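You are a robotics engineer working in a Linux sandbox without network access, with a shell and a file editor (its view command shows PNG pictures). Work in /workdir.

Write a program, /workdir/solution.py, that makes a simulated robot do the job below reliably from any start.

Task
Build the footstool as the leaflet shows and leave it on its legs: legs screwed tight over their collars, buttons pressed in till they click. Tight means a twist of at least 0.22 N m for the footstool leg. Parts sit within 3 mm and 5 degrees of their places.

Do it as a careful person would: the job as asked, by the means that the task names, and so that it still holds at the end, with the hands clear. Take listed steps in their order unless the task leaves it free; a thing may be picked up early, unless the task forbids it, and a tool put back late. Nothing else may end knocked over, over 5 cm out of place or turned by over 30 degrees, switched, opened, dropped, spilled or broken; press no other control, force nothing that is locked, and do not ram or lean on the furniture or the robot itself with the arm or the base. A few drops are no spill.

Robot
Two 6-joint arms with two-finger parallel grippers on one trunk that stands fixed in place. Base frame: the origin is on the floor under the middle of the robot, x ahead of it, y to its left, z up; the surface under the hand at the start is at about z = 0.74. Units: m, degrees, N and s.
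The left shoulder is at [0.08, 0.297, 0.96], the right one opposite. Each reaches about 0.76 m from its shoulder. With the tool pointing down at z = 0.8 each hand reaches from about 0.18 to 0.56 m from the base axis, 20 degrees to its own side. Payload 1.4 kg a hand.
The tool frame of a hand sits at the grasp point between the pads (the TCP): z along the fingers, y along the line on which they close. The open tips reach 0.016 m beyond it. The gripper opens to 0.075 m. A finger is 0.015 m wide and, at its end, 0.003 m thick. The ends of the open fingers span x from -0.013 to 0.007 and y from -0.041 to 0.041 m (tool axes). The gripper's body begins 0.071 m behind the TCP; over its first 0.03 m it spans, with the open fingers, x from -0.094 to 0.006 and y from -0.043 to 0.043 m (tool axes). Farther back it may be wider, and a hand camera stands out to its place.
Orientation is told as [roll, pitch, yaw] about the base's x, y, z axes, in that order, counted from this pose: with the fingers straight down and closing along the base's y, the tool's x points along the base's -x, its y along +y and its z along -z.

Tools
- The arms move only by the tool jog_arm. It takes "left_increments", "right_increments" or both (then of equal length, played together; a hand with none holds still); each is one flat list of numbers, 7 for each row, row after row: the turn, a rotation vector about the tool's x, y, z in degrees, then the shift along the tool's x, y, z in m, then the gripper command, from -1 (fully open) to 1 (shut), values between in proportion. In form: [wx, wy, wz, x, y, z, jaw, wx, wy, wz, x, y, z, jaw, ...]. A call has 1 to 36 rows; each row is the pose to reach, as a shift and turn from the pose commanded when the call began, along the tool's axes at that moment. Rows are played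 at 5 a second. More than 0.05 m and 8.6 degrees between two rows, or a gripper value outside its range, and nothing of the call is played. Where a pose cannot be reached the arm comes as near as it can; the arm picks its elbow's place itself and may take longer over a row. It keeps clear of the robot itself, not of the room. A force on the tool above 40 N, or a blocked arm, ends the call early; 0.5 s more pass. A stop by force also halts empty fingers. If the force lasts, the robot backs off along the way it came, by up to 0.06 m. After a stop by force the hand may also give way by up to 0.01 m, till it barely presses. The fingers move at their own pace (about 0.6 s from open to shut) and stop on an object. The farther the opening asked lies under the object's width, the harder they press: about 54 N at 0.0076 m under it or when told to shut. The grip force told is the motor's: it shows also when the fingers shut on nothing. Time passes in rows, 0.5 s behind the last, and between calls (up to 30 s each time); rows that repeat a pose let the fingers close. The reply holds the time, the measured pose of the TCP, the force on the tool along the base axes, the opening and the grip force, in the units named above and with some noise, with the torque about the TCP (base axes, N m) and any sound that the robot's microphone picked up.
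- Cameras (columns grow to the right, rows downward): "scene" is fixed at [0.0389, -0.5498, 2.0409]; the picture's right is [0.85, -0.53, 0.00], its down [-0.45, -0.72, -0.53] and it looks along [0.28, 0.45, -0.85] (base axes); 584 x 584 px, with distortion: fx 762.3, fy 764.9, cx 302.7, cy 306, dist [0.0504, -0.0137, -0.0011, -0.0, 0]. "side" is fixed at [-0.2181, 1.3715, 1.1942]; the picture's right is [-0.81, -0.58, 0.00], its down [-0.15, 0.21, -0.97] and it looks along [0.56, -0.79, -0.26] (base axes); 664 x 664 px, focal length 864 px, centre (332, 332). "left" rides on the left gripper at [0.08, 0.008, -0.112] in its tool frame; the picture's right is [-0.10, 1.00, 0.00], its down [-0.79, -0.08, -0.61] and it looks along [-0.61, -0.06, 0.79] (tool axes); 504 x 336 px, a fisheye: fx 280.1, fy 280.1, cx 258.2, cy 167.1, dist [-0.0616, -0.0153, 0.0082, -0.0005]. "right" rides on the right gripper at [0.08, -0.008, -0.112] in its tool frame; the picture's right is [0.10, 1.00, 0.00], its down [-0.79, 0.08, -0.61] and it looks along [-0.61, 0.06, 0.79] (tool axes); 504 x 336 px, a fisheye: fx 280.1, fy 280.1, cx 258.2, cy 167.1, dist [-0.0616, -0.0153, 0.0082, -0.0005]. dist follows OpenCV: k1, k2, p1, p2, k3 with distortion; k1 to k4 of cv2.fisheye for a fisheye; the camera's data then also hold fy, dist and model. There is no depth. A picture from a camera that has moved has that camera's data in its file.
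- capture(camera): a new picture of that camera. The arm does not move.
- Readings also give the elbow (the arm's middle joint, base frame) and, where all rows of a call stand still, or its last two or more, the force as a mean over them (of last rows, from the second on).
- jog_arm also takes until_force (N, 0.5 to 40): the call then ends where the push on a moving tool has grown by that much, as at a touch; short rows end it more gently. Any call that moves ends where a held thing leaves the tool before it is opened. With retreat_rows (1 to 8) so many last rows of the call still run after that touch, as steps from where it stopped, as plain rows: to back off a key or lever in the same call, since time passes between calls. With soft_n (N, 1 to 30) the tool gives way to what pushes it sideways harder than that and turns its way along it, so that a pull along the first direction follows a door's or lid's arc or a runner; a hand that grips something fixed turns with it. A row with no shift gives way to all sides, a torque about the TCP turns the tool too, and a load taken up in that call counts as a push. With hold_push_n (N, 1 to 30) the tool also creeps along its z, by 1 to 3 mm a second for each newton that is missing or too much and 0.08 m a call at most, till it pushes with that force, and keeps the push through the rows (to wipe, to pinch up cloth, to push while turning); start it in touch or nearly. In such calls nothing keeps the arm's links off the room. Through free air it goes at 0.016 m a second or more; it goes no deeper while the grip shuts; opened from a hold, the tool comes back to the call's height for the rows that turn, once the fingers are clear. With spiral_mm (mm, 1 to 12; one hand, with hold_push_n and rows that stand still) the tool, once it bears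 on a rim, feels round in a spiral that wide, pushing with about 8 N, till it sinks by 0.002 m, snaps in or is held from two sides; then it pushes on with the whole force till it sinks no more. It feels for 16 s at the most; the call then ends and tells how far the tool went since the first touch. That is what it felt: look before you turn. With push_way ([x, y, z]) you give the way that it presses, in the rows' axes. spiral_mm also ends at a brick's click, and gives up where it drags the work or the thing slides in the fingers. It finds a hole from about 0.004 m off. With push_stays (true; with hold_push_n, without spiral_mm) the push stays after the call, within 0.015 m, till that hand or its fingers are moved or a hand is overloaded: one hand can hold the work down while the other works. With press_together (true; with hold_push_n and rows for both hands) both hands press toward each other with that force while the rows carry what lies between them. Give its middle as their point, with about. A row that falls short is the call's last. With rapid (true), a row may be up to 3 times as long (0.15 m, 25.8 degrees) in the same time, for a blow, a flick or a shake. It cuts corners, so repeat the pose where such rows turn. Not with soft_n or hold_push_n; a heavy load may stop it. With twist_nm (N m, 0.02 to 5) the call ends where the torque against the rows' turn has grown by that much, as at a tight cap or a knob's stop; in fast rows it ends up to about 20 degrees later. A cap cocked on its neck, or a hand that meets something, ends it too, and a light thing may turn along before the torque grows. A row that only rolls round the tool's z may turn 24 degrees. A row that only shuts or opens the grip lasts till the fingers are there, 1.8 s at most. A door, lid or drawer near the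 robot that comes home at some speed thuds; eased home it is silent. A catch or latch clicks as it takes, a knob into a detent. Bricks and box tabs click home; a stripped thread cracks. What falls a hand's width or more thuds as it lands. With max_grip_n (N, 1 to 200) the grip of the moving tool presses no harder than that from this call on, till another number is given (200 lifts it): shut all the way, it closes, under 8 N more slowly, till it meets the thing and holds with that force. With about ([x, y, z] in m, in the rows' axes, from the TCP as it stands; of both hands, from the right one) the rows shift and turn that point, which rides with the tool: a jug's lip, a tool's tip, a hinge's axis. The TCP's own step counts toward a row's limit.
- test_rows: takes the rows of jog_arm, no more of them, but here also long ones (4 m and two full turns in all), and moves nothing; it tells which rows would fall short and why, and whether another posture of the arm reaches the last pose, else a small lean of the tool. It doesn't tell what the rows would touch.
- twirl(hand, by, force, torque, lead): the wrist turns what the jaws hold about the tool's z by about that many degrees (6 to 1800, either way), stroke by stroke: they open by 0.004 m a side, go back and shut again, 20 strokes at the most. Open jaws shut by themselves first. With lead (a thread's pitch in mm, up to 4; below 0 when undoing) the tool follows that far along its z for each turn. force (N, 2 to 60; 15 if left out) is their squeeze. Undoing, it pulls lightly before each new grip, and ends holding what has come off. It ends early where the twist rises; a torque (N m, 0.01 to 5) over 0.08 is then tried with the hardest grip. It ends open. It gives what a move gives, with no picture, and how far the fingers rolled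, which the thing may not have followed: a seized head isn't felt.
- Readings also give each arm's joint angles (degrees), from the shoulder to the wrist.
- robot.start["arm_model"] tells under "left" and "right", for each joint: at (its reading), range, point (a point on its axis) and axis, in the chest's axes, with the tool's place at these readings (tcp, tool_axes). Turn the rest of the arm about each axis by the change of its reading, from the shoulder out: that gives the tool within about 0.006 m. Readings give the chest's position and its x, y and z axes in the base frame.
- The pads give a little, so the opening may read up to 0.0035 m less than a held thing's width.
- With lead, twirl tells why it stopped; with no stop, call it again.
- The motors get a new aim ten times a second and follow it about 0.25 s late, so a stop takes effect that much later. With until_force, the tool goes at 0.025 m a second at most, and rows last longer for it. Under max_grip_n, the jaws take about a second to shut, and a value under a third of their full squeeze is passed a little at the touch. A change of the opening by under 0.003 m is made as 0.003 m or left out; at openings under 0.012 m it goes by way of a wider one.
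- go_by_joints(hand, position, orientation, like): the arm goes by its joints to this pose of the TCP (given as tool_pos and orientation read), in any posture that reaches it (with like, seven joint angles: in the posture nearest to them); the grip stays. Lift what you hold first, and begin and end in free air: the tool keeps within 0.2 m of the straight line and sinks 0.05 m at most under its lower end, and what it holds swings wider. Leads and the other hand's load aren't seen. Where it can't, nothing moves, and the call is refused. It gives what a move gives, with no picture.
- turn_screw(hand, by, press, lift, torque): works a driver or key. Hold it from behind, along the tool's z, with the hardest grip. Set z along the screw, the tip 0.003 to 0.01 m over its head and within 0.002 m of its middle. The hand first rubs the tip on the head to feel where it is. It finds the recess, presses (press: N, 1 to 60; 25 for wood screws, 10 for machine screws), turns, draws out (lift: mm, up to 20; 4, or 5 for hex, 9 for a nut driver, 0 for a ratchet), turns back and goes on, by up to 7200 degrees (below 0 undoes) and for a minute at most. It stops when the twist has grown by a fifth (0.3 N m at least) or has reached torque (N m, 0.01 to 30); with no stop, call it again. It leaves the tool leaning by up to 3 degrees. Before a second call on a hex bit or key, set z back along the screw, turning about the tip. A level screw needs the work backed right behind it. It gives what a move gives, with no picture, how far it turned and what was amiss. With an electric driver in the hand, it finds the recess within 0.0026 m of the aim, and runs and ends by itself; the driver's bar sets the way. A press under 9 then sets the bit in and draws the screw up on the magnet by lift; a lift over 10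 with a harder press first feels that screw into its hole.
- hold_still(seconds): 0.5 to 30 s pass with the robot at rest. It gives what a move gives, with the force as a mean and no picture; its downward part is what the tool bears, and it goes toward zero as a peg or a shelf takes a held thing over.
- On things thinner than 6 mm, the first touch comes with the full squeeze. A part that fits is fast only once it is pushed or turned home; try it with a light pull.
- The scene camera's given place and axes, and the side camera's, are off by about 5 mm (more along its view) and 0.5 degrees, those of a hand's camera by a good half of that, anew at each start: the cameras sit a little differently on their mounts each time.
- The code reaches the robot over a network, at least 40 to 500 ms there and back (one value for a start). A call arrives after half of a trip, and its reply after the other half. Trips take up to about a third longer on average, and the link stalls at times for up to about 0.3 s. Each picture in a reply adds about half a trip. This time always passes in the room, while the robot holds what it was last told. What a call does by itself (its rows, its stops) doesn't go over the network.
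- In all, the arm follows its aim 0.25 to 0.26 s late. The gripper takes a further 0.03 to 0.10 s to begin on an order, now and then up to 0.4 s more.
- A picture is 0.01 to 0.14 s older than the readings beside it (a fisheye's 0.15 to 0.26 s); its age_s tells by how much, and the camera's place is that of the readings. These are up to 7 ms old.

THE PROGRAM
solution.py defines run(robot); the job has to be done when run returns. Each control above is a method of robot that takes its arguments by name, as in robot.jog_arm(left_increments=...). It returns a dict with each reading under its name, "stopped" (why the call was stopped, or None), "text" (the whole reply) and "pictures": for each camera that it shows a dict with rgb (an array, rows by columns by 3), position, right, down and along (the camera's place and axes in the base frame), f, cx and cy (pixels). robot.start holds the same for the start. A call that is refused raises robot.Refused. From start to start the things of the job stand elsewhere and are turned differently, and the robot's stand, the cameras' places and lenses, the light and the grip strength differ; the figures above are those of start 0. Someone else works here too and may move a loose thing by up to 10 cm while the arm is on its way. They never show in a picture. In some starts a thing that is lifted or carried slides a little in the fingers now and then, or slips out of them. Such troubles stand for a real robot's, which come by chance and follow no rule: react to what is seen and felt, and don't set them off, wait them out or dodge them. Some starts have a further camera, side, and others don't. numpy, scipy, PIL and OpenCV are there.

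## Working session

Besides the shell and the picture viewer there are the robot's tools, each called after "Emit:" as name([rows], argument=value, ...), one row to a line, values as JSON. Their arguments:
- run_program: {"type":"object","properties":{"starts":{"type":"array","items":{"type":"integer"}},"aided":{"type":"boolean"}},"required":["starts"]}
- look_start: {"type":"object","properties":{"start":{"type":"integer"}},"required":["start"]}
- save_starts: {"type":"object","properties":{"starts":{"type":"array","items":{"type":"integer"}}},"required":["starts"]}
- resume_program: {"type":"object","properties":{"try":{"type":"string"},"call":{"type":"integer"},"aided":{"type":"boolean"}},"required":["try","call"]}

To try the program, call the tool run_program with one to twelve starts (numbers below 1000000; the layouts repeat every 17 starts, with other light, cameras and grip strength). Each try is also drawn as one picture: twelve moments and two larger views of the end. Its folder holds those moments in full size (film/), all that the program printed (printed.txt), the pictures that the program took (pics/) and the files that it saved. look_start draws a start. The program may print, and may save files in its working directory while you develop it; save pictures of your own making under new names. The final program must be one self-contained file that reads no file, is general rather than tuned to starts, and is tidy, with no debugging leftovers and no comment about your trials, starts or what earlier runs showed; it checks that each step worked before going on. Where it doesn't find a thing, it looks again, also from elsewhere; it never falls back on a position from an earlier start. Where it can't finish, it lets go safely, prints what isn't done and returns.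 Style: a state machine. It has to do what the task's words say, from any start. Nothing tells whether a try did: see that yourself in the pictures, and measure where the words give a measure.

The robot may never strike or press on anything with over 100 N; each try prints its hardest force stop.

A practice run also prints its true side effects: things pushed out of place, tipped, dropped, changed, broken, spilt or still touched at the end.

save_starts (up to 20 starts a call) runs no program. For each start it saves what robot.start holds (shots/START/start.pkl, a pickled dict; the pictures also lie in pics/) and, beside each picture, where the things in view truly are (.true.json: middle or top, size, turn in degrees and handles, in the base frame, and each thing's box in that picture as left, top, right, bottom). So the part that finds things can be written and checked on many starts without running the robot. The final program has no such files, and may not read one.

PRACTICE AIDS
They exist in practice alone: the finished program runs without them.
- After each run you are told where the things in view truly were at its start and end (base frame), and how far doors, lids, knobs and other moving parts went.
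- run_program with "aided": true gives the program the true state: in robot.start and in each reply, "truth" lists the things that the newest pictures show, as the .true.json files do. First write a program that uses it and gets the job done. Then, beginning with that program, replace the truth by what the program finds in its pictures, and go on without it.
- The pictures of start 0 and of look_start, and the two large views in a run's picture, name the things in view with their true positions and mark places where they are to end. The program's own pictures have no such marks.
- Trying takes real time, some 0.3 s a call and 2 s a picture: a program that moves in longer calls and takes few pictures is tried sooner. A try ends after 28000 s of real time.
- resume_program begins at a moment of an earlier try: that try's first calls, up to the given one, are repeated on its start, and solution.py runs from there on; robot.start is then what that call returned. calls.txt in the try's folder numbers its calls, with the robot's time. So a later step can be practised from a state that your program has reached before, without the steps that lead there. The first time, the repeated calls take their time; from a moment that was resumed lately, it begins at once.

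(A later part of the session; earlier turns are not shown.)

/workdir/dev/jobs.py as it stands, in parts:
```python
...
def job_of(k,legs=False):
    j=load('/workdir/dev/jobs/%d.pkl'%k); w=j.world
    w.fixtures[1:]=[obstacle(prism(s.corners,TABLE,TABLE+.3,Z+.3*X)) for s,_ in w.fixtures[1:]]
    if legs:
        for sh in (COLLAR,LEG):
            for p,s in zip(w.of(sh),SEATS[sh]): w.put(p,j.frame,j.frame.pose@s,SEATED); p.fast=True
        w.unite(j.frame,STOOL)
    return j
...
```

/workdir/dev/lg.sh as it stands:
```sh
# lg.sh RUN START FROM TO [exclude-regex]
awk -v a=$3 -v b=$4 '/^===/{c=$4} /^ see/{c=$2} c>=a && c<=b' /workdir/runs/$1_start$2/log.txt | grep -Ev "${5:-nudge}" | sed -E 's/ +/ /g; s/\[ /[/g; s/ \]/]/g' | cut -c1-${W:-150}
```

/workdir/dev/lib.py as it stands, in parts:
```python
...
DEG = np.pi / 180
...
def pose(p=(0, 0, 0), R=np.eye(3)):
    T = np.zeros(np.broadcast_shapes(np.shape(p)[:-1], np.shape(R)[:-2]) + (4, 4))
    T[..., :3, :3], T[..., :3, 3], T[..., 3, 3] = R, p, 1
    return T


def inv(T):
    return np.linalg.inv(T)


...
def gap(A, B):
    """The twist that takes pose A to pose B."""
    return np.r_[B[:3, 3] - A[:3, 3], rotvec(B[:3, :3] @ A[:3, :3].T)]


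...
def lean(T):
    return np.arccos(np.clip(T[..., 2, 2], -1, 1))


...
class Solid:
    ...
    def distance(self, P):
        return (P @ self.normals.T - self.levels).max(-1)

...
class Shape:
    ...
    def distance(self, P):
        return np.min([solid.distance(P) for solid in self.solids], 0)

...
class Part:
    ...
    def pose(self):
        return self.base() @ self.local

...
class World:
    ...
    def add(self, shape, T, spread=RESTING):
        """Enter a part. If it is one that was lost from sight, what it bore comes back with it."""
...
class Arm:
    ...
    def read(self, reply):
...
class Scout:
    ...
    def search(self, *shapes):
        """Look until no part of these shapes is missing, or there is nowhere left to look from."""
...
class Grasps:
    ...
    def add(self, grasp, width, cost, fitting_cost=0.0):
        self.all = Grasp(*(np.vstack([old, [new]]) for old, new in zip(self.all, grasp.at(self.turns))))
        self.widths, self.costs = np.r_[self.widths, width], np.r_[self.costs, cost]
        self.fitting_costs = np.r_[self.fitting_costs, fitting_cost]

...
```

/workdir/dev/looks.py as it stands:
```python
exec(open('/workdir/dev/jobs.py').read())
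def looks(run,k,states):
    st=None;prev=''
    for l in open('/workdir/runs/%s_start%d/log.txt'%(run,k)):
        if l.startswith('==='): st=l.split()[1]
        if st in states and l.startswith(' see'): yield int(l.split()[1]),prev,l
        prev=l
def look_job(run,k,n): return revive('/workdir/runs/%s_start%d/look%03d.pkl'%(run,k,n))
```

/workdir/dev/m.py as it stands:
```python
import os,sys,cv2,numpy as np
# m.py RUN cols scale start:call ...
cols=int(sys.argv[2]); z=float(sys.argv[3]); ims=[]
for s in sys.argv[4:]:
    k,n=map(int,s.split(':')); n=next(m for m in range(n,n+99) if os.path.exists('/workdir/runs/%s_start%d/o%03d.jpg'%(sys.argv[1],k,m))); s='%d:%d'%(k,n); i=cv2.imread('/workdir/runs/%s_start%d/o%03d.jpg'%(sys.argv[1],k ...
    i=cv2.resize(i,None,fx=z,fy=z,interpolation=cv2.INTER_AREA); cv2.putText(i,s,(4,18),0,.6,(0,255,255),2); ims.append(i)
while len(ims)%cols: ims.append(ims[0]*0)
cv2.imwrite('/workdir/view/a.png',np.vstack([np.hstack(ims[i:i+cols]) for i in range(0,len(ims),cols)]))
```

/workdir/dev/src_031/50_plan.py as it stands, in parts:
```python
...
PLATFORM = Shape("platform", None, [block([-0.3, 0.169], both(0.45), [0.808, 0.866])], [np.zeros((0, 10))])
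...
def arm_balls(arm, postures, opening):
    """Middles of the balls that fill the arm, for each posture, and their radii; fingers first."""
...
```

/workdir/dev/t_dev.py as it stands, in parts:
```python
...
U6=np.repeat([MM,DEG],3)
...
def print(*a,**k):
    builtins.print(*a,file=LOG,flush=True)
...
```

View /workdir/view/a.png

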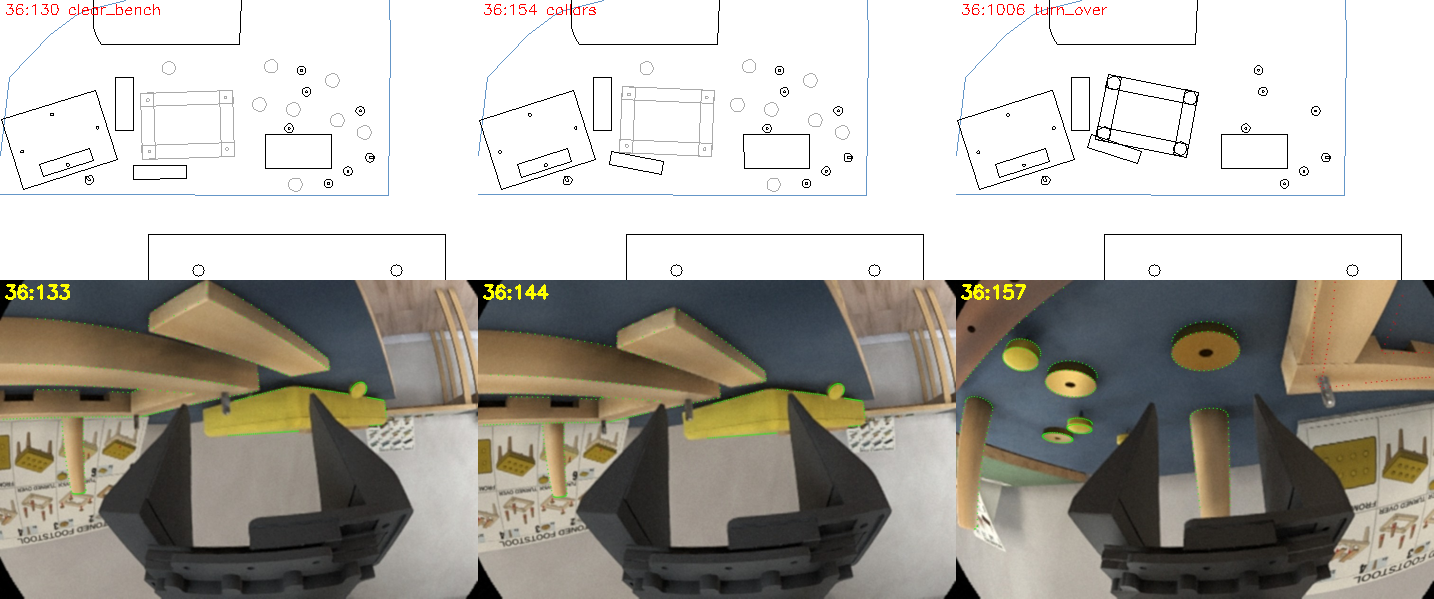

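```bash
cd /workdir/dev; cat src/75_pad.py; W=200 bash lg.sh 031 42 1470 1560 | sed -E 's/"(left|right) joints allow[^"]*",?//; s/the commanded pose is now the measured one//; s/out of reach, approached as far as the arm can//' | grep -v "eased" | grep -Ev "^ see [0-9]+ . \[[^]]*\] (pad:(1.00|0.9.)/[0-9])?$" | head -44
```

```text
# ---------------------------------------------------------------- fitting the pad

def is_seated(pad, stool):
    """Whether the pad lies flat on the frame, as it does only with all its dowels in their holes."""
    off = pad.place - (stool.pose @ SEATS[PAD][0])[:3, 3]
    return off[2] < 2.5 * MM and norm(off) < 0.015 and lean(pad.pose) < 2.5 * DEG


class Padding:
    """Sets the held pad's dowels into the frame's holes, the one farthest from the hand first."""

    TILT = 2.3 * DEG

    def __init__(self, handler, arm, stool):
        self.handler, self.world, self.arm, self.pad, self.stool = handler, handler.world, arm, arm.held, stool
        lifted = handler.best_turn(arm, shifted(stool.pose @ SEATS[PAD][0], 0.024 * Z))
        self.seat = inv(stool.pose) @ shifted(lifted, -0.024 * Z)
        tips = DOWELS + PAD.foot
        self.onlooker, self.dowel = None, tips[(tips @ arm.move.grasp.back).argmin()]

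    @property
    def back(self):
        return self.arm.move.grasp.at(self.stool.pose @ self.seat).back

    def over_seat(self, height, tilt=TILT):
        """The hand's pose with the pad's far dowel this high over its seat, and the near side raised by a tilt."""
        T = shifted(self.stool.pose @ self.seat, height * Z)
        tip = carry(T, self.dowel)
        return pose(tip, rot(tilt * cross(self.back, Z))) @ shifted(T, -tip) @ inv(self.pad.local)

    def is_down(self, within):
        off = gap(self.stool.pose @ self.seat, self.pad.pose)
        print("pad", off / U6, self.arm.force, true_gap(self))  # DEV
        return off[2] < within and norm(off[:2]) < 4 * MM or is_seated(self.pad, self.stool)

    def watch(self):
        """The hand that holds the pad sees it only edge on; the other hand's camera has the last word."""
        if self.arm.held:
            self.handler.check_hold(self.arm, self.stool)
            self.is_down(0)  # DEV
            self.world.doubt(self.pad, SLID * [3, 0.5, 3, 0.2, 1.5, 0.2])
        return self.onlooker and self.handler.look(self.onlooker, self.pad, self.stool)

    def hover(self):
        arm = self.arm
        for height in (0.022, 0.016):
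            self.watch()
            self.is_down(0)  # DEV
            arm.settle(self.over_seat(height), MM, carry(self.pad.local, self.dowel), partly=True)

    def rub(self, width):
        """Bear on the far dowel and zigzag across its hole; once it is in, the pad turns about it."""
        arm, start, weight = self.arm, self.over_seat(2 * MM), GRASPS[PAD].weight
        arm.glide(start, 0.003, burden=0.75 * weight, free=False, partly=True)
        self.handler.rub(arm, start, unit(start[:3, 2] * [1, 1, 0]), width, lambda: self.is_down(7.5 * MM))
        arm.glide(self.over_seat(0.0, 0.5 * DEG), 0.003, burden=0.3 * weight, free=False, partly=True)
        self.world.doubt(self.stool, 2 * NUDGED)
        self.world.doubt(self.pad, 0.5 * SLID)

    def let_go(self):
        """Open the hand so that its lower finger stays where it is, and draw that out from under the pad."""
        arm, pad = self.arm, self.pad
        arm.held = None
        self.world.put(pad, None, self.stool.pose @ self.seat, 6 * SEATED)
        arm.glide(shifted(arm.pose, 6 * MM * Z), 0.003, jaw=arm.opening + 0.012, burden=np.zeros(3), free=False, partly=True)
        arm.glide(shifted(arm.pose, 0.034 * self.back), 0.004, free=False, partly=True)
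        arm.settle(shifted(pad.pose @ arm.move.grasp.entry, -2 * MM * Z), 8 * MM, partly=True)
        self.handler.rise(arm, 0.04)
        self.world.doubt(self.stool, 2 * NUDGED)
        if not (self.watch() and is_seated(pad, self.stool)):
            self.handler.inspect(pad, 0.15)
        self.is_down(0)  # DEV

    def run(self):
        arm = self.arm
        self.handler.travel(arm, self.over_seat(0.045))
        with suppress(Trouble):
            other, T = self.handler.vantage(self.stool.place + 0.03 * Z, 0.2, slant=50 * DEG)
            self.handler.travel(other, T, OPEN)
            self.onlooker = other
        for width in (4 * MM, 6 * MM, 5 * MM, 8 * MM):
            self.hover()
            self.rub(width)
            self.watch()
            if self.is_down(5.5 * MM):
                self.let_go()
                break
            arm.glide(self.over_seat(0.02), 0.004, burden=GRASPS[PAD].weight, partly=True)
        if arm.held or not is_seated(self.pad, self.stool):
            raise Trouble(f"the dowels of the {self.pad} do not go in")
pad [10.18 0.9 16.92 3.17 1.71 2.47] [0.2 0.5 -5.1] true [10. 1. 58.] yaw 3 tilt 3
pad [9.92 0.81 17.17 3.07 1.87 2.4] [0.2 0.5 -5.1] true [10. 1. 58.] yaw 3 tilt 3
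pad [10.22 0.88 18.96 2.91 2.24 2.21] [1.5 1. -6.6] true [11. 1. 59.] yaw 3 tilt 4
pad [11.11 0.79 18.53 3.01 2.37 2.51] [1.5 1. -6.6] true [11. 1. 59.] yaw 3 tilt 4
pad [10.97 1.03 12.42 3.29 0.45 2.34] [0.2 0.7 0.6] true [12. 1. 56.] yaw 3 tilt 3
pad [11.35 1.57 13.2 2.88 0.01 2.26] [0.8 0.3 -2.9] true [12. 2. 55.] yaw 2 tilt 3
pad [11.27 1.61 13.02 2.92 0.06 2.21] [-0.8 -1.7 -2.6] true [11. 2. 55.] yaw 2 tilt 3
pad [12.83 2.85 13.7 2.8 0.14 1.66] [-1.9 -1.5 -2.3] true [13. 3. 55.] yaw 2 tilt 3
pad [13.83 3.55 14.18 2.46 0.27 1.34] [0. 0.8 -2.8] true [13. 3. 55.] yaw 1 tilt 2
pad [8.83 0.51 10.7 1.4 -0.46 1.78] [1.4 -0.5 2.8] true [10. 2. 52.] yaw 3 tilt 1
pad [10.2 1.1 11.37 1.34 -0.23 2.93] [1.4 -0.5 2.8] true [10. 2. 52.] yaw 3 tilt 1
pad [7.7 0.88 16.96 2.69 1.86 2.55] [-1.4 -0.2 -6.3] true [7. 1. 57.] yaw 3 tilt 3
pad [7.54 0.6 16.96 2.8 1.88 2.47] [-1.4 -0.2 -6.3] true [7. 2. 57.] yaw 3 tilt 3
pad [10.95 1.31 21.35 2.94 2.31 2.47] [2.3 2.5 -6.4] true [11. 2. 62.] yaw 3 tilt 4
pad [11.4 1.07 21.22 3.01 2.41 2.8] [2.3 2.5 -6.4] true [11. 2. 62.] yaw 3 tilt 4
pad [12.29 1.13 11.82 3.79 -0.99 2.43] [1. 0.5 2.2] true [13. 2. 55.] yaw 3 tilt 4
pad [12.38 1.04 12.74 3.64 -1.09 2.36] [2.4 -0.8 -2.5] true [13. 2. 55.] yaw 3 tilt 4
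pad [12.84 2.45 12.4 3.79 -1.13 2.38] [0.4 -2.2 -2.5] true [13. 3. 55.] yaw 3 tilt 4
pad [15.77 4.77 13.44 3.5 -1.05 1.34] [-0.6 -1.7 -2.3] true [15. 4. 55.] yaw 1 tilt 3
pad [16.92 5.59 13.11 3.29 -1.05 0.95] [0.3 -1.9 -2.3] true [16. 5. 55.] yaw 1 tilt 3
pad [11.68 1.3 10.49 1.29 -0.52 2.66] [0.9 -0.2 3.4] true [12. 3. 52.] yaw 3 tilt 1
pad [12.03 2.13 11.06 1.15 -0.21 3.44] [0.9 -0.2 3.4] true [12. 3. 52.] yaw 3 tilt 1
pad: the dowels of the pad at [0.546, 0.14, 0.944] do not go in
=== pad call 1521 t 2508 cpu 191
put down [-20.78 -52.98 1.49 -0.27 -7.1 -10.56] [-0.6 1.1 -1.9]
let down 9 [5.42 1.89 -4.22 3.61 8.72 1.27] [-1.1 3. -1.9]
 see 1543 l [0.69 1.07 1.31] pad:0.62/42
fetch pad at [0.478, 0.404, 0.771] left cost 23.8 pitch 65 False
STOP ['time: 2554.8', "left hand : row 3 (row 3: the arm would meet the robot's body; short by 0.008 m and 1.0 degrees)", "left joints allow a turn about 
pad: the left arm was stopped: out of reach
=== pad call 1548 t 2556 cpu 193
STOP ['time: 2559.0', "left hand : row 1 (row 1: the arm would meet the robot's body; short by 0.012 m and 0.0 degrees)", "left joints allow a turn about 
pad: the left arm was stopped: out of reach
=== pad call 1553 t 2560 cpu 193
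STOP ['time: 2563.2', "left hand : row 1 (row 1: the arm would meet the robot's body; short by 0.013 m and 1.0 degrees)", "left joints allow a turn about 
pad: the left arm was stopped: out of reach
=== pad call 1558 t 2564 cpu 193
STOP ['time: 2566.8', "left hand : row 1 (row 1: the arm would meet the robot's body; short by 0.014 m and 1.0 degrees)", "left joints allow a turn about 
pad: the left arm was stopped: out of reach
```

```bash
cd /workdir/dev; grep -h "^STOP" ../runs/03[01]_start*/log.txt | grep "out of reach" | sed -E 's/.*(left|right) hand out of reach, approached as far as the arm can: (row [0-9]+)?/\1/; s/"(left|right) joints allow[^"]*",?//; s/ +/ /g; s/row [0-9]+: //g' | cut -c1-230 | awk '!s[substr($0,1,60)]++' | head -24; W=150 bash lg.sh 031 32 880 1000 | grep -v eased | head -40
```

```text
right (the arm would meet the robot's body; short by 0.005 m and 1.0 degrees)", ] [ 72.09 35.57 60.07 -178.63 -25.32 -0.72] [ 73.03 36.21 58.81 -172. -25.99 -0.78] [1.6 2.9 1.5]
right (the arm would meet the robot's body; short by 0.033 m and 4.0 degrees)", ] [ 72.41 33.31 59.03 -173.39 -26.59 -0.61] [ 19.66 69.44 -51.78 -12.6 -23.08 15.43] [-0.9 -1.2 -1.2]
right (the arm would meet the robot's body; short by 0.016 m and 2.0 degrees)", ] [ 72.41 33.29 59.01 -173.31 -26.59 -0.61] [ 73.3 29.53 56.9 -169.93 -27.83 -1.47] [-0.7 -0.8 -1.5]
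left (the arm would meet the robot's body; short by 0.006 m and 2.0 degrees)", ] [-67.04 34.18 16.99 -80.81 -12.84 -17.23] [-67.73 34.5 17.76 -79.68 -14.06 -17.51] [ 0.2 -0.2 1.1]
left (the arm would meet the robot's body; short by 0.014 m and 0.0 degrees)", ] [-71.88 50.21 -19.49 -61.79 -10.71 -13.29] [-72.31 53.66 -22.44 -62.12 -9.94 -12.31] [-1.5 4. 0.6]
left (the arm would meet the robot's body; short by 0.003 m and 0.0 degrees)", ] [-63.61 49.29 -13.59 -32.78 -29.59 -99.98] [-64.25 50.6 -12.1 -34.61 -28.77 -99.53] [ 0.9 -0.1 2.2]
left (the arm would meet the robot's body; short by 0.013 m and 1.0 degrees)", ] [-69.39 60.11 -30.99 -51.2 -23.41 -43.89] [-69.67 60.87 -30.04 -52.13 -24.01 -44.25] [ 2. -3.7 0.2]
left (the arm would meet the robot's body; short by 0.02 m and 2.0 degrees)", ] [-68.33 36.7 5.99 -64.82 -9.42 -17.22] [-68.93 39.58 8.09 -68.76 -8.31 -16.15] [ 1.4 -2.5 -0.3]
left (the arm would meet the robot's body; short by 0.011 m and 0.0 degrees)", ] [-65.6 34.58 13.08 -73.11 -19.1 -32.09] [-66.16 36.97 14.64 -76.07 -20.34 -31.74] [ 0.2 -0.9 1.9]
left (the arm would meet the robot's body; short by 0.01 m and 1.0 degrees)", ] [-64.42 36.11 8.4 -64.7 -24.88 -48.92] [-65.15 39.47 10.02 -68.12 -25.84 -48.14] [-0.2 0.7 1.7]
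left (the arm would meet the robot's body; short by 0.009 m and 0.0 degrees)", ] [-63.78 39.79 1.91 -54.1 -28.71 -65.69] [-64.6 42.82 3.65 -57.89 -29.36 -66.07] [-1.1 0.1 0.8]
left (the arm would meet the robot's body; short by 0.008 m and 1.0 degrees)", ] [ -64.82 49.33 32. -166.1 67.8 -84.68] [ -67. 51.36 30.39 -163.98 70.53 -83.8 ] [-0.7 3. 2. ]
left (the arm would meet the robot's body; short by 0.005 m and 0.0 degrees)", ] [-37.89 14.36 51.47 -71.82 -27.08 -67.91] [-37.96 19. 53.06 -77.49 -26.69 -68.65] [-0.1 0.9 2.3]
right (the arm would meet the robot's body; short by 0.011 m and 1.0 degrees)", ] [ 67.92 45.01 39.32 -167.51 -60.72 83.48] [ 69.01 46.66 41.05 -168.73 -61.14 82.37] [-0.3 0.2 2.9]
left (the arm would meet the robot's body; short by 0.004 m and 0.0 degrees)", ] [-46.71 32.4 27.81 -43.52 -22.09 -33.03] [-47.25 33.51 29.18 -45.78 -22.91 -32.04] [1.1 0.6 2.7]
left (joint 4 at its end (1 is at the shoulder); short by 0.003 m and 0.0 degrees)', ] [-43.1 65.59 -69.3 -1. 41.49 73.51] [-45.58 54.99 -50.18 -11.92 39.69 74.94] [-1. 5.4 -0.5]
right (the arm would meet the robot's body; short by 0.006 m and 0.0 degrees)", ] [ 69.06 47.1 33.32 -162.49 -63.21 82.7 ] [ 70.09 48.75 32.34 -163.35 -64.7 81.56] [-1.2 -2.1 2.3]
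left (the arm would meet the robot's body; short by 0.012 m and 0.0 degrees)", 'stops so far: 11'] [ 71.02 34.19 44.06 -96.61 -66.88 11.52] [ 70.58 22.52 42.82 -85.72 -67.22 12.05] [ 0.2 1.4 -1.2]
left (the arm would meet the robot's body; short by 0.015 m and 1.0 degrees)", 'stops so far: 11'] [ 70.91 34.09 44.34 -96.78 -67.01 11.41] [ 70.48 22.36 43.1 -85.86 -67.34 11.95] [-0.3 1.3 -0.7]
 see 891 l [-0.1 -0.28 0.09] 
=== turn_over call 892 t 1492 cpu 51
shift stool at [0.443, -0.007, 0.841] left cost 10.4 pitch 90 [0.49 0.16 0.89] 23
 see 895 l [0.17 -0. -0.66] 
grasp miss [0.6 1.04 -0.34]
grip 0.0248 57.8
STOP ['time: 1523.2', "left joints allow a turn about the tool's z of: [180.0, -50.0]", 'stopped in row 10 (left hand): the held thing left the tool; 
turn_over: the left arm was stopped: stopped in row 10 (left hand): the held thing left the tool; the commanded pose is now the measured one
=== turn_over call 903 t 1524 cpu 65
lost sight of the stool at [0.466, -0.015, 0.907]
 see 908 l [-0.46 0.72 -0.] 
 see 912 r [-1.46 1.25 -0.29] 
 see 916 l [0.79 0.18 0.32] !rac:0.07/-1 !but:0.00/-1 !but:0.00/-1
 see 920 r [0.64 -0.42 0.21] !but:0.15/-1
 see 923 r [0.35 0.46 0.45] !but:0.15/-1
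 see 926 r [-0.39 0.39 -0.48] 
 see 929 r [0.2 0.28 0.76] !but:0.15/-1
 see 932 r [-0.6 -0.44 -0.69] 
 see 935 r [-0.03 -0.43 0.1] !but:0.43/-1
 see 938 r [0.01 -0.16 -0.07] !but:0.10/-1
 see 942 l [-0.72 -0.56 0.19] !but:0.15/-1
 see 945 l [-0.14 -0.01 -0.25] !but:0.38/-1
 found again pad at [0.411, 0.498, 0.772]
 see 948 l [2.84 -2. 0.92] sla:0.66/60
 see 951 l [-0.54 1.64 -0.76] 
 found again pad at [0.405, 0.5, 0.773]
 see 954 l [-1.97 -1.23 -0.79] !sla:0.55/-1
 see 958 r [0. 0.58 0.54] !but:0.12/-1
 see 961 r [-0.19 -0.03 -0.35] !but:0.00/-1
 see 964 r [-0.13 0.37 0.07] 
 see 967 r [0.38 -0.36 0.04] !but:0.07/-1
 see 970 r [-0.15 0.43 -0.23] 
 see 973 r [-0.01 -0.55 0.03] !but:0.31/-1
 see 976 r [-0.45 -0.34 -0.35] !but:0.35/-1
 see 979 r [0.48 0.36 -0.25] 
 see 983 l [-0.28 -0.6 0.11] !but:0.20/-1 !but:0.42/-1
 see 986 l [0.89 0.62 0.3] !rac:0.48/-1 !but:0.07/-1
 see 989 l [0.05 0.01 0.08] !sla:0.56/75 pad:1.00/37
 found again pad at [0.412, 0.498, 0.772]
 see 992 l [1.23 -1.35 0.98] sla:0.63/49
```

```bash
cd /workdir/dev; cat > tbody.py <<'E'
exec(open('/workdir/dev/looks.py').read())
import re
j=job_of(0)
seen=set()
for f in sorted(glob.glob('/workdir/runs/0[23]*_start*/log.txt')):
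    for l in open(f):
        if l.startswith('STOP') and "robot's body" in l:
            side='left' if 'left hand' in l else 'right'
            m=re.search(r'short by ([\d.]+) m',l); A=re.findall(r'\[([-\d. e]+)\]',l)
            q,aim=[np.array(a.split(),float)*DEG for a in A[-3:-1]]
            key=(f,tuple((q/DEG/6).round()))
            if key in seen: continue
            seen.add(key)
            arm=j.arms[side=='left']; arm.errors.stand=lambda:np.eye(4)
            out=[]
            for p in (q,aim):
                M,r=arm_balls(arm,p[None],.04); d=PLATFORM.distance(M[0])-r; i=d.argmin(); out.append('%5.1f ball %2d %s'%(d[i]*1000,i-len(d),M[0,i]))
            builtins.print(f.split('/')[3],side[0],m.group(1),'q',out[0],'aim',out[1])
E
python tbody.py | tail -40; sed -n 110,178p src/50_plan.py
```

```text
020_start6 r 0.032 q  26.0 ball -57 [ 0.21 -0.23  0.86] aim  75.8 ball -52 [ 0.19 -0.3   0.94]
026_start9 l 0.008 q  13.5 ball -34 [0.2  0.02 0.84] aim   5.3 ball -34 [0.19 0.03 0.84]
030_start18 r 0.005 q -10.2 ball -18 [ 0.17 -0.01  0.86] aim -15.3 ball -18 [ 0.17 -0.01  0.85]
030_start18 r 0.033 q  -9.1 ball -18 [ 0.17 -0.01  0.87] aim  68.6 ball -12 [ 0.14 -0.27  0.98]
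030_start21 l 0.006 q  -0.4 ball -34 [ 0.18 -0.1   0.85] aim -10.3 ball -34 [ 0.17 -0.09  0.85]
030_start21 l 0.014 q   3.4 ball -37 [ 0.18 -0.21  0.87] aim  -2.7 ball -34 [ 0.18 -0.21  0.87]
030_start21 l 0.003 q  15.4 ball -32 [ 0.2  -0.09  0.88] aim   1.0 ball -31 [ 0.18 -0.1   0.87]
030_start21 l 0.013 q   3.6 ball -32 [ 0.19 -0.22  0.87] aim  -0.6 ball -32 [ 0.18 -0.22  0.86]
030_start21 l 0.02 q  -1.0 ball -34 [ 0.18 -0.1   0.87] aim  -6.2 ball -29 [ 0.18 -0.1   0.87]
030_start21 l 0.011 q   4.9 ball -33 [ 0.19 -0.11  0.87] aim  -6.6 ball -32 [ 0.18 -0.12  0.87]
030_start21 l 0.01 q   7.1 ball -35 [ 0.19 -0.12  0.87] aim  -6.8 ball -32 [ 0.18 -0.11  0.86]
030_start21 l 0.009 q   8.4 ball -35 [ 0.19 -0.11  0.87] aim  -4.5 ball -32 [ 0.18 -0.1   0.86]
030_start21 l 0.003 q  -0.5 ball -34 [ 0.18 -0.09  0.87] aim   0.4 ball -34 [ 0.18 -0.1   0.88]
030_start22 l 0.008 q  -0.6 ball -3 [0.19 0.01 0.9 ] aim -12.8 ball -3 [0.19 0.   0.89]
030_start23 l 0.005 q  19.9 ball -32 [0.2  0.11 0.86] aim  13.2 ball -23 [0.2  0.1  0.87]
030_start23 r 0.011 q   0.8 ball -3 [ 0.17 -0.03  0.91] aim -14.0 ball -19 [0.19 0.03 0.89]
031_start28 l 0.005 q   3.3 ball -49 [0.17 0.11 0.8 ] aim  -4.7 ball -40 [0.17 0.1  0.81]
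031_start28 l 0.006 q   2.7 ball -46 [0.18 0.1  0.81] aim  -4.3 ball -40 [0.17 0.1  0.81]
031_start40 r 0.006 q   0.1 ball -3 [ 0.17 -0.01  0.91] aim  -7.3 ball -19 [0.19 0.07 0.89]
031_start42 l 0.008 q -18.0 ball -13 [0.17 0.45 0.85] aim -23.0 ball -14 [0.16 0.45 0.83]
            return shifted(T, ways[best])
        return self.way_off(T, by / 2, opening) if by > 0.015 else T

    def snag(self, a, b, opening, caution):
        """Where the way by the joints fails to keep its distance, if anywhere; less is asked near an end that has less."""
        postures = np.linspace(a, b, int(np.abs(b - a) @ SWEEP / 0.02) + 3)
        places, room = forward(self.arm.side, postures)[:, :3, 3], self.room(postures, opening)
        asked = (room[[0, -1]] - 3 * MM + 0.15 * cdist(places, places[[0, -1]])).min(1)
        spare = room - np.minimum(asked, caution * np.minimum(asked, 0.022))
        return postures[spare.argmin()] if spare.min() < 0 else None

    def leads(self, posture, opening):
        """Postures by way of which the arm may get clear from this one."""
        arm, T = self.arm, self.arm.hand_at(posture)
        leads = np.vstack([arm.reach(shifted(T, by * ways_off(arm, T))) for by in (0.04, 0.08, 0.13)]
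                          + [posture - np.eye(6)[1] * raised * DEG for raised in (12, 24, 40)])
        return leads[self.room(leads, opening) > np.clip(0.7 * self.room(posture[None], opening), 0, 0.022)]

    def waypoints(self, start, goal, opening, dice):
        """Free postures round about the straight way and above it."""
        arm, count = self.arm, 600
        shares = dice.choice([0, 0, 0.25, 0.5, 0.75, 1, 1], (count, 6))
        nodes = start + np.where(dice.random((count, 6)) < 0.7, shares[:, :1], shares) * (goal - start)
        nodes[::5, 1:] += dice.random((count // 5, 1)) * (PARKED[arm.side] - nodes[::5])[:, 1:]
        nodes += dice.uniform(0.1, 1.2, (count, 1)) * dice.normal([0, -14, -15, 0, 0, 0], [20, 20, 20, 25, 10, 20], (count, 6)) * DEG
        if len(self.load):
            T = arm.hand_at(nodes)
            if self.up is not None:
                T[:, :3, :3] = Rotation.from_rotvec(cross(T[:, :3, :3] @ self.up, 0.9 * Z)).as_matrix() @ T[:, :3, :3]
            lowest = (T[:, 2, :3] @ self.load.T).min(1) + T[:, 2, 3]
            nodes = arm.reach(shifted(T, np.maximum(TABLE + dice.uniform(0.04, 0.11, count) - lowest, 0)[:, None] * Z))
        return nodes[self.room(nodes, opening) > 0.026][:130]

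    def route(self, start, goal, opening):
        """Postures that lead to the goal without touching anything, with narrower margins if need be."""
        zero = self.arm.errors.values[Errors.ZERO]
        start = np.clip(start, JOINT_LOW + zero + 4 * DEG, JOINT_HIGH + zero - 2 * DEG)
        if self.snag(start, goal, opening, 1) is None:
            return [goal]
        dice = np.random.default_rng(0)
        ends = np.vstack([start, goal, self.leads(start, opening), self.leads(goal, opening)])
        for caution in (1, 0.5):
            way = self.shortest(np.vstack([ends, self.waypoints(start, goal, opening, dice)]), opening, caution)
            if way:
                return way
        raise Trouble(f"the {self.arm.side} arm finds no free way")

    def shortest(self, nodes, opening, caution):
        """A free way from the first posture to the second by the others. Legs that pass near a snag are shunned."""
        places, points = forward(self.arm.side, nodes)[:, :3, 3] * [1, 1, 1.6], nodes * SWEEP
        lengths = cdist(places, places) + 0.12 * cdist(nodes, nodes) + 0.03
        untested = np.ones(lengths.shape, bool)
        for _ in range(200):
            before = dijkstra(lengths, indices=0, return_predecessors=True)[1]
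            way = [1]
            while way[0] > 0:
                way.insert(0, before[way[0]])
            if way[0] < 0:
                break
            for a, b in zip(way, way[1:]):
                snag = self.snag(nodes[a], nodes[b], opening, caution) if untested[a, b] else None
                untested[a, b] = False
                if snag is not None:
                    lengths[a, b] = lengths[b, a] = np.inf
                    lengths += 0.3 * untested * np.exp(-(from_segment(snag * SWEEP, points, points[:, None]) / 0.07) ** 2)
                    break
            else:
                return list(nodes[way[1:]])
        return None
```

```bash
cd /workdir/dev; cat > /tmp/t.py <<'E'
exec(open('/workdir/dev/looks.py').read())
for k,lo,hi in ((42,1440,1520),(30,1100,1156),(39,1250,1313)):
  for n,_,l in looks('031',k,('pad',)):
    if lo<n<hi and l.split()[2]=='l' and n%3==0:
        j=look_job('031',k,n); a=j.arms[1]
        if a.held: builtins.print(k,n,a.q/DEG,a.aim/DEG,gap(inv(a.move.grasp.shut),a.held.local)/U6)
E
python /tmp/t.py | sed -E 's/ +/ /g'; grep -E "^rest|shift|fetch pad" ../runs/031_start42/log.txt | tail -4; for k in 30 39; do W=120 bash lg.sh 031 $k $([ $k = 30 ] && echo 1130 1156 || echo 1285 1313) | grep "^pad" | tail -12; done
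```

```text
42 1470 [ 24.25 30.63 30.23 -132.59 -81.01 66.21] [ 23.95 28.37 28.93 -132.09 -83. 67.65] [ 5.49 -0.44 -5.09 -0.93 -5.46 -2.15]
42 1491 [ 24.8 36.41 33.11 -154.49 -81.79 78.31] [ 24.72 38.67 34.23 -158.06 -83. 80.41] [ 5.28 0.15 -5.41 -0.83 -5.33 -2.26]
42 1503 [ 24.35 30.09 30.02 -132.2 -81.21 66.89] [ 24.12 27.55 29.98 -136.07 -83. 70.63] [ 4.81 -0.24 -5.62 -0.76 -5.16 -2.02]
30 1104 [ -19.6 53.28 -6.13 -126.51 -69.88 83. ] [ -19.52 53.4 -6.79 -126.92 -70.54 86.05] [ 4.89 1.42 -5.07 -1.88 -3.6 -2.61]
30 1140 [ -19.59 54.87 -7.04 -128.7 -71.2 84.52] [ -19.16 51.55 -9.34 -128.19 -71.94 86.83] [ 6.61 2.11 -5.85 -1.28 -4.86 -2.5 ]
39 1263 [ 12.64 29.2 35.27 -126.22 -80.8 63.89] [ 12.19 26.77 33.66 -126.28 -83. 65.39] [ 2.33 -1.22 -1.24 -0.84 -3.04 -1.25]
39 1284 [ 12.91 35.81 37.6 -149.6 -82.51 77.7 ] [ 12.56 38.35 38.82 -151.77 -83. 77.83] [ 2.7 -0.62 -2.17 -0.66 -3.16 -1.27]
39 1296 [ 12.57 28.32 34.41 -122.71 -80.4 62.87] [ 12.62 28.67 34.79 -125.04 -83. 65.83] [ 3.88 -0.73 -2.22 -0.68 -3.46 -1.17]
shift stool at [0.507, 0.159, 0.891] left cost 40.0 pitch 28 [0.54 0.14 0.89] 128
rest 22.77083677565687 [ 2.78  1.64  1.62 16.73]
fetch pad at [0.509, 0.449, 0.772] left cost 16.2 pitch 65 False
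fetch pad at [0.478, 0.404, 0.771] left cost 23.8 pitch 65 False
pad [-0.17 -0.44 18.47 2.48 -0.02 -0.11] [-1.8 -0.4 -6.6] true [0. -1. 58.] yaw 0 tilt 3
pad [-0.39 -1.42 18.55 2.49 -0.11 0.01] [-1.8 -0.4 -6.6] true [0. -1. 59.] yaw 0 tilt 3
pad [0.56 -0.89 25.52 2.26 -0.76 -0.04] [0.4 0.6 -6.1] true [1. -1. 65.] yaw 0 tilt 3
pad [0.24 -1.56 25.64 2.31 -0.78 0.06] [0.4 0.6 -6.1] true [1. -1. 66.] yaw 0 tilt 3
pad [-0.71 -0.77 7.05 1.9 -1.2 -0.13] [-0.9 0.6 0.] true [-1. 0. 47.] yaw 0 tilt 2
pad [-0.71 -0.77 7.05 1.9 -1.2 -0.13] [-0.9 0.6 0.] true [-1. 0. 47.] yaw 0 tilt 2
pad [-0.71 -0.77 7.05 1.9 -1.2 -0.13] [-0.9 0.6 0.] true [-1. 0. 47.] yaw 0 tilt 2
pad [-0.71 -0.77 7.05 1.9 -1.2 -0.13] [-0.9 0.6 0.] true [-1. 0. 47.] yaw 0 tilt 2
pad [-0.71 -0.77 7.05 1.9 -1.2 -0.13] [-0.9 0.6 0.] true [-1. 0. 47.] yaw 0 tilt 2
pad [-1.36 -0.29 8.49 -0.13 -2.53 -0.8] [-4.4 1.4 3.5] true [-1. -1. 48.] yaw 0 tilt 3
pad [-2.08 -0.97 8.45 -0.2 -2.61 -0.64] [-4.4 1.4 3.5] true [-1. -1. 48.] yaw 0 tilt 3
pad: the dowels of the pad at [0.419, -0.124, 0.948] do not go in
pad [8.91 1.6 17.98 2.86 1.78 2.09] [-0.8 -0.1 -7.] true [10. 2. 58.] yaw 2 tilt 3
pad [9.39 0.67 18. 2.89 1.66 2.19] [-0.8 -0.1 -7.] true [10. 2. 58.] yaw 2 tilt 3
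pad [13.18 1.01 21.01 3.21 1.81 2.13] [-0.3 0. -3.1] true [14. 1. 61.] yaw 2 tilt 4
pad [13.27 0.54 20.5 3.31 1.89 2.27] [-0.3 0. -3.1] true [14. 2. 61.] yaw 2 tilt 4
pad [11.76 0.17 13.54 3.22 -1.14 1.66] [2.3 -0.2 3.2] true [13. 2. 55.] yaw 2 tilt 3
pad [8.84 0.65 12.67 3.08 -1.22 1.98] [1.5 -1.9 -1.3] true [10. 2. 54.] yaw 2 tilt 3
pad [8.49 0.95 13.23 3.12 -1.15 1.41] [1.6 -2.1 -1.1] true [10. 3. 54.] yaw 2 tilt 3
pad [10.64 2.42 12.53 2.39 -0.71 0.65] [0.8 -1.5 -1.5] true [11. 4. 54.] yaw 1 tilt 2
pad [11.48 3.09 13.21 2.46 -0.33 0.17] [0.1 -0.2 -3.3] true [12. 3. 54.] yaw 0 tilt 2
pad [8.14 2.38 10.56 0.63 -0.25 1.68] [1.7 1.3 6.3] true [9. 3. 51.] yaw 2 tilt 1
pad [8.01 2.41 10.71 0.61 -0.17 1.87] [1.7 1.3 6.3] true [9. 3. 51.] yaw 2 tilt 1
pad: the dowels of the pad at [0.458, 0.055, 0.943] do not go in
```

```bash
cd /workdir/dev; python m.py 031 3 0.47 32:895 32:908 32:912 32:916 32:920 32:923; cat tsearch.py
```

```text
exec(open('/workdir/dev/looks.py').read())
run=sys.argv[1]; ims=[]
for s in sys.argv[2:]:
    k,n0=map(int,s.split(':'))
    N=sorted(int(f[-8:-4].strip('k')) for f in glob.glob('/workdir/runs/%s_start%d/look*.pkl'%(run,k))); N=[n for n in N if n>n0][:12]
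    j=look_job(run,k,N[0]); views=[]; have=set(j.world.parts)
    for n in N:
        v=look_job(run,k,n).view; v.arm=[a for a in j.arms if a.side==v.arm.side][0]; views.append(v)
        if len(views)>1:
            t0=time.time(); Search(j.world,views[-5:],LIES+ODD_LIES).find_all(max(0.68,0.9-0.04*len(views))); print(s,n,'%.1fs'%(time.time()-t0),[sh.name for sh in KIT if j.world.missing(sh)])
            if not any(map(j.world.missing,KIT)): break
    for v in (views*2)[:3]:
        im=np.clip(v.rgb*min(2.2,200/np.percentile(v.rgb,97)),0,255).astype(np.uint8)
        for p in set(j.world.parts)-have:
            for u in v.project(carry(p.pose,Trace(v,p.shape,p.pose,[]).points)): cv2.circle(im,tuple(np.round(u).astype(int)),1,(0,255,0),-1)
        ims.append(im[...,::-1])
sheet(ims,3)
```

View /workdir/view/a.png

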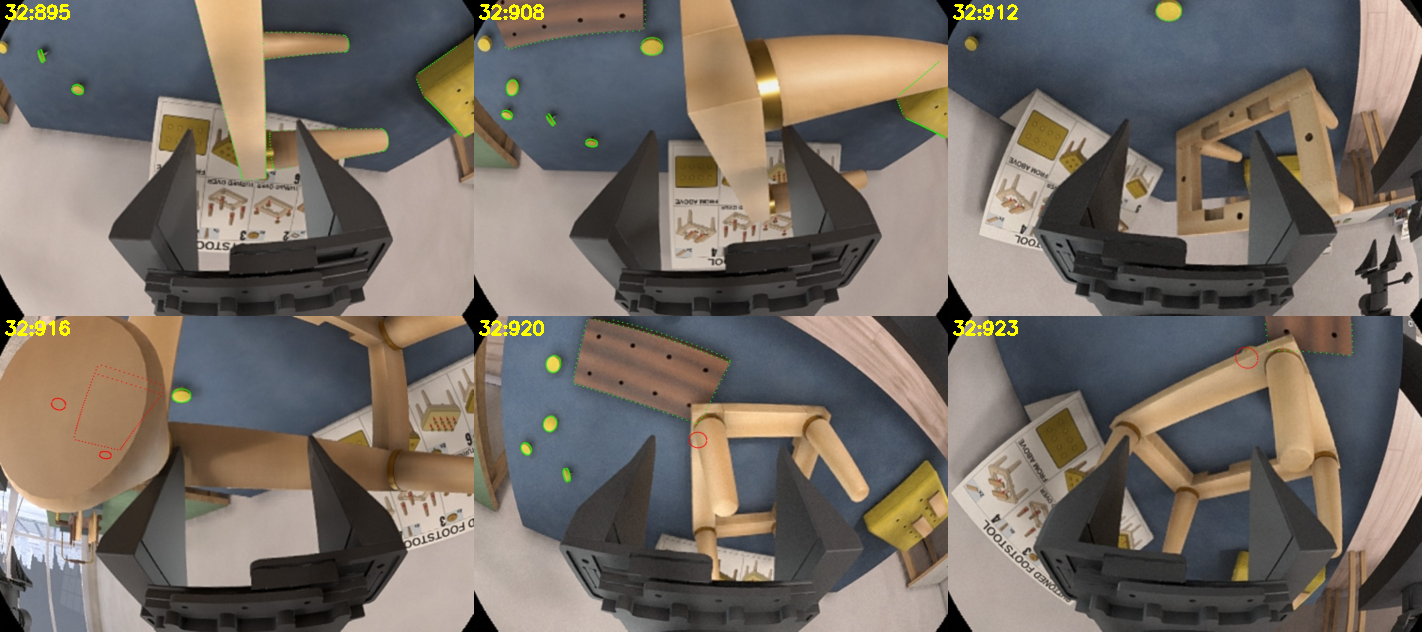

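```bash
cd /workdir/dev; W=120 bash lg.sh 031 39 1728 1765 | grep -v "eased" | head -30; python m.py 031 3 0.47 39:1745 39:1750 39:1800 39:1816 39:1890 39:2005
```

```text
 see 1735 l [0.02 0.02 -0.01] 
in hand [0.61 -0.25 -11.7] lean 0.4 [-1.09 1.83 20.87] 
 feel [-6.01 2.77 3.43] [1.1 -0.1 4.4] 
 feel [2.08 -1.01 12.17] [-5.6 1.6 -1.9] 
 feel [-5.15 1.72 6.23] [4.7 -0.8 1.] 
 feel [1.28 -0.87 12.89] [-4.3 2.6 -2.7] 
 feel [-5.99 2.08 5.86] [4.5 -1.7 1.1] 
 feel [1.92 -1.12 12.64] [-5.5 1.6 -2.2] 
 feel [-5.22 1.77 5.67] [4.7 -1.3 1.8] 
 see 1754 l [0. 0.01 -0.03] 
in hand [0.61 -0.25 -11.7] lean 0.8 [-2.34 1.37 18.54] 
 feel [-9.93 3.35 3.51] [0.1 0.4 3.8] 
 feel [2.15 -1.24 12.39] [-5.6 1.1 -1.5] 
 feel [-5.9 1.89 5.21] [5.6 -1. 0.4] 
 feel [2.34 -1.43 12.45] [-4.9 2.3 -2.6] 
 feel [-4.43 2.2 4.33] [4.9 -2.1 2.] 
 feel [2.66 -1.62 12.] [-5.9 2.1 -2.5] 
 feel [-5.25 1.43 4.08] [4.9 -2.5 1.6] 
rubbed
 feel [-5.78 -1.05 5.62] [0. -0.3 1.] 
 feel [1.31 -2.2 11.09] [-5.8 1.7 -3.1] 
 feel [-4.89 3.27 3.91] [5.5 -1.7 1.3] 
 feel [3.78 -0.63 12.55] [-5.5 2.6 -1.7] 
 feel [-4.18 2.27 4.07] [5. -1.6 1.3] 
 feel [1.89 -2.38 12.39] [-5.8 2.4 -2.5] 
 feel [-6.01 1.48 4.05] [4.9 -2.4 1.8] 
```

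View /workdir/view/a.png

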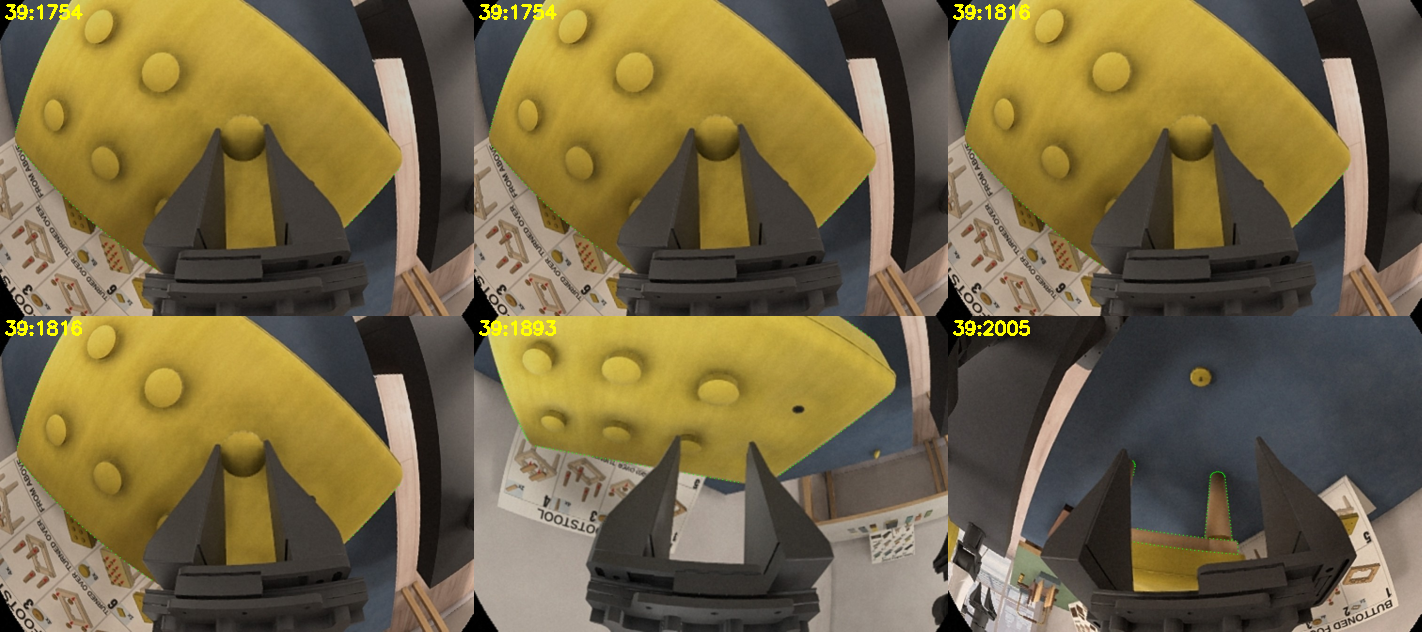

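```bash
cd /workdir/dev; cat > /tmp/t.py <<'E'
exec(open('/workdir/dev/looks.py').read())
for n in (1735,1754):
    j=look_job('031',39,n); a=j.arms[1]
    builtins.print(n,a.q/DEG,a.aim/DEG,a.friction/DEG,a.sag/DEG,lean(a.pose)/DEG,a.pose[:3,3])
E
python /tmp/t.py; W=100 bash lg.sh 031 39 1728 1740 xxx | head -12; W=120 bash lg.sh 031 39 1812 1850 | grep -v "eased" | head; W=120 bash lg.sh 031 39 1878 1912 | grep -v "eased" | head -24
```

```text
1735 [-21.09  26.41 -13.68 -13.98 -20.1   97.1 ] [-21.19  21.98  -7.53 -20.   -19.78  96.88] [0.17 1.21 1.46 0.99 0.67 0.35] [ 0.08 -3.    3.   -3.   -0.33  0.09] 20.0906065865654 [0.4  0.07 0.99]
1754 [-21.33  26.7  -13.69 -13.78 -19.93  97.12] [-21.67  22.28  -7.71 -19.86 -19.6   97.45] [0.2  1.18 1.6  0.99 0.71 0.34] [-0.15 -3.    3.   -3.   -0.2   0.04] 19.927936219843527 [0.4  0.06 0.98]
 see 1735 l [0.02 0.02 -0.01] 
in hand [0.61 -0.25 -11.7] lean 0.4 [-1.09 1.83 20.87] 
 nudge [0.26 -1.16 -6.37]
 nudge [2.48 -1.57 -8.54]
 nudge [2.27 -0.86 -14.92]
 nudge [2.99 -1.03 -21.12]
 nudge [2.65 -0.98 -28.42]
 feel [-6.01 2.77 3.43] [1.1 -0.1 4.4] 
 feel [2.08 -1.01 12.17] [-5.6 1.6 -1.9] 
 feel [-5.15 1.72 6.23] [4.7 -0.8 1.] 
 feel [1.28 -0.87 12.89] [-4.3 2.6 -2.7] 
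 feel [-5.99 2.08 5.86] [4.5 -1.7 1.1] 
 see 1816 l [0.02 0.02 -0.01] 
in hand [0.61 -0.25 -11.7] lean 0.7 [-1.03 1.34 19.72] 
 feel [-8.31 2.82 4.75] [0.4 1.3 2.1] 
 feel [3.03 -1.63 11.16] [-6.3 2.4 -2.1] 
 feel [-6.25 2.01 4.86] [4.8 -2.2 0.9] 
 feel [2.61 -1.6 11.31] [-6.2 1.7 -2.1] 
 feel [-6.19 2.27 5.3] [4.7 -2.4 1.6] 
 feel [3.06 -1.14 11.08] [-5.8 2.4 -2.] 
 feel [-5.97 2.13 6.02] [4. -1.3 1.9] 
rubbed
 see 1881 r [-0.08 0.16 0.16] 
in hand [-0.5 -0.1 -10.64] lean 0.3 [0.8 0.45 17.25] TRUE [1. 0. 19.] tilt 1
 feel [0.57 0.58 1.67] [4.3 4.3 2.8] TRUE [1. 0. 8.] tilt 1
lowered [0.72 0.54 1.76 0.6 -0.45 -0.03] [4.2 4.9 2.] TRUE [1. 0. 3.] tilt 1
 press 10 [-0.75 -0.29 -0.23] [3.2 3.7 7.6] TRUE [1. -1. 3.] tilt 1
 see 1893 r [0. 0.01 0.05] 
=== buttons call 1894 t 3760 cpu 124
 see 1898 l [0.2 0.23 0.19] 
HEARD snap
 press 10 [10.67 -7.6 21.31] [1.8 -1.1 7.4] TRUE [-0. -1. 0.] tilt 0
=== buttons call 1908 t 3788 cpu 124
fetch button at [0.302, 0.659, 0.753] left cost 1.3 pitch 20 False
 see 1911 l [-0.24 -0.55 -0.37] 
grasp miss [-0.64 -2.88 -19.48]
```

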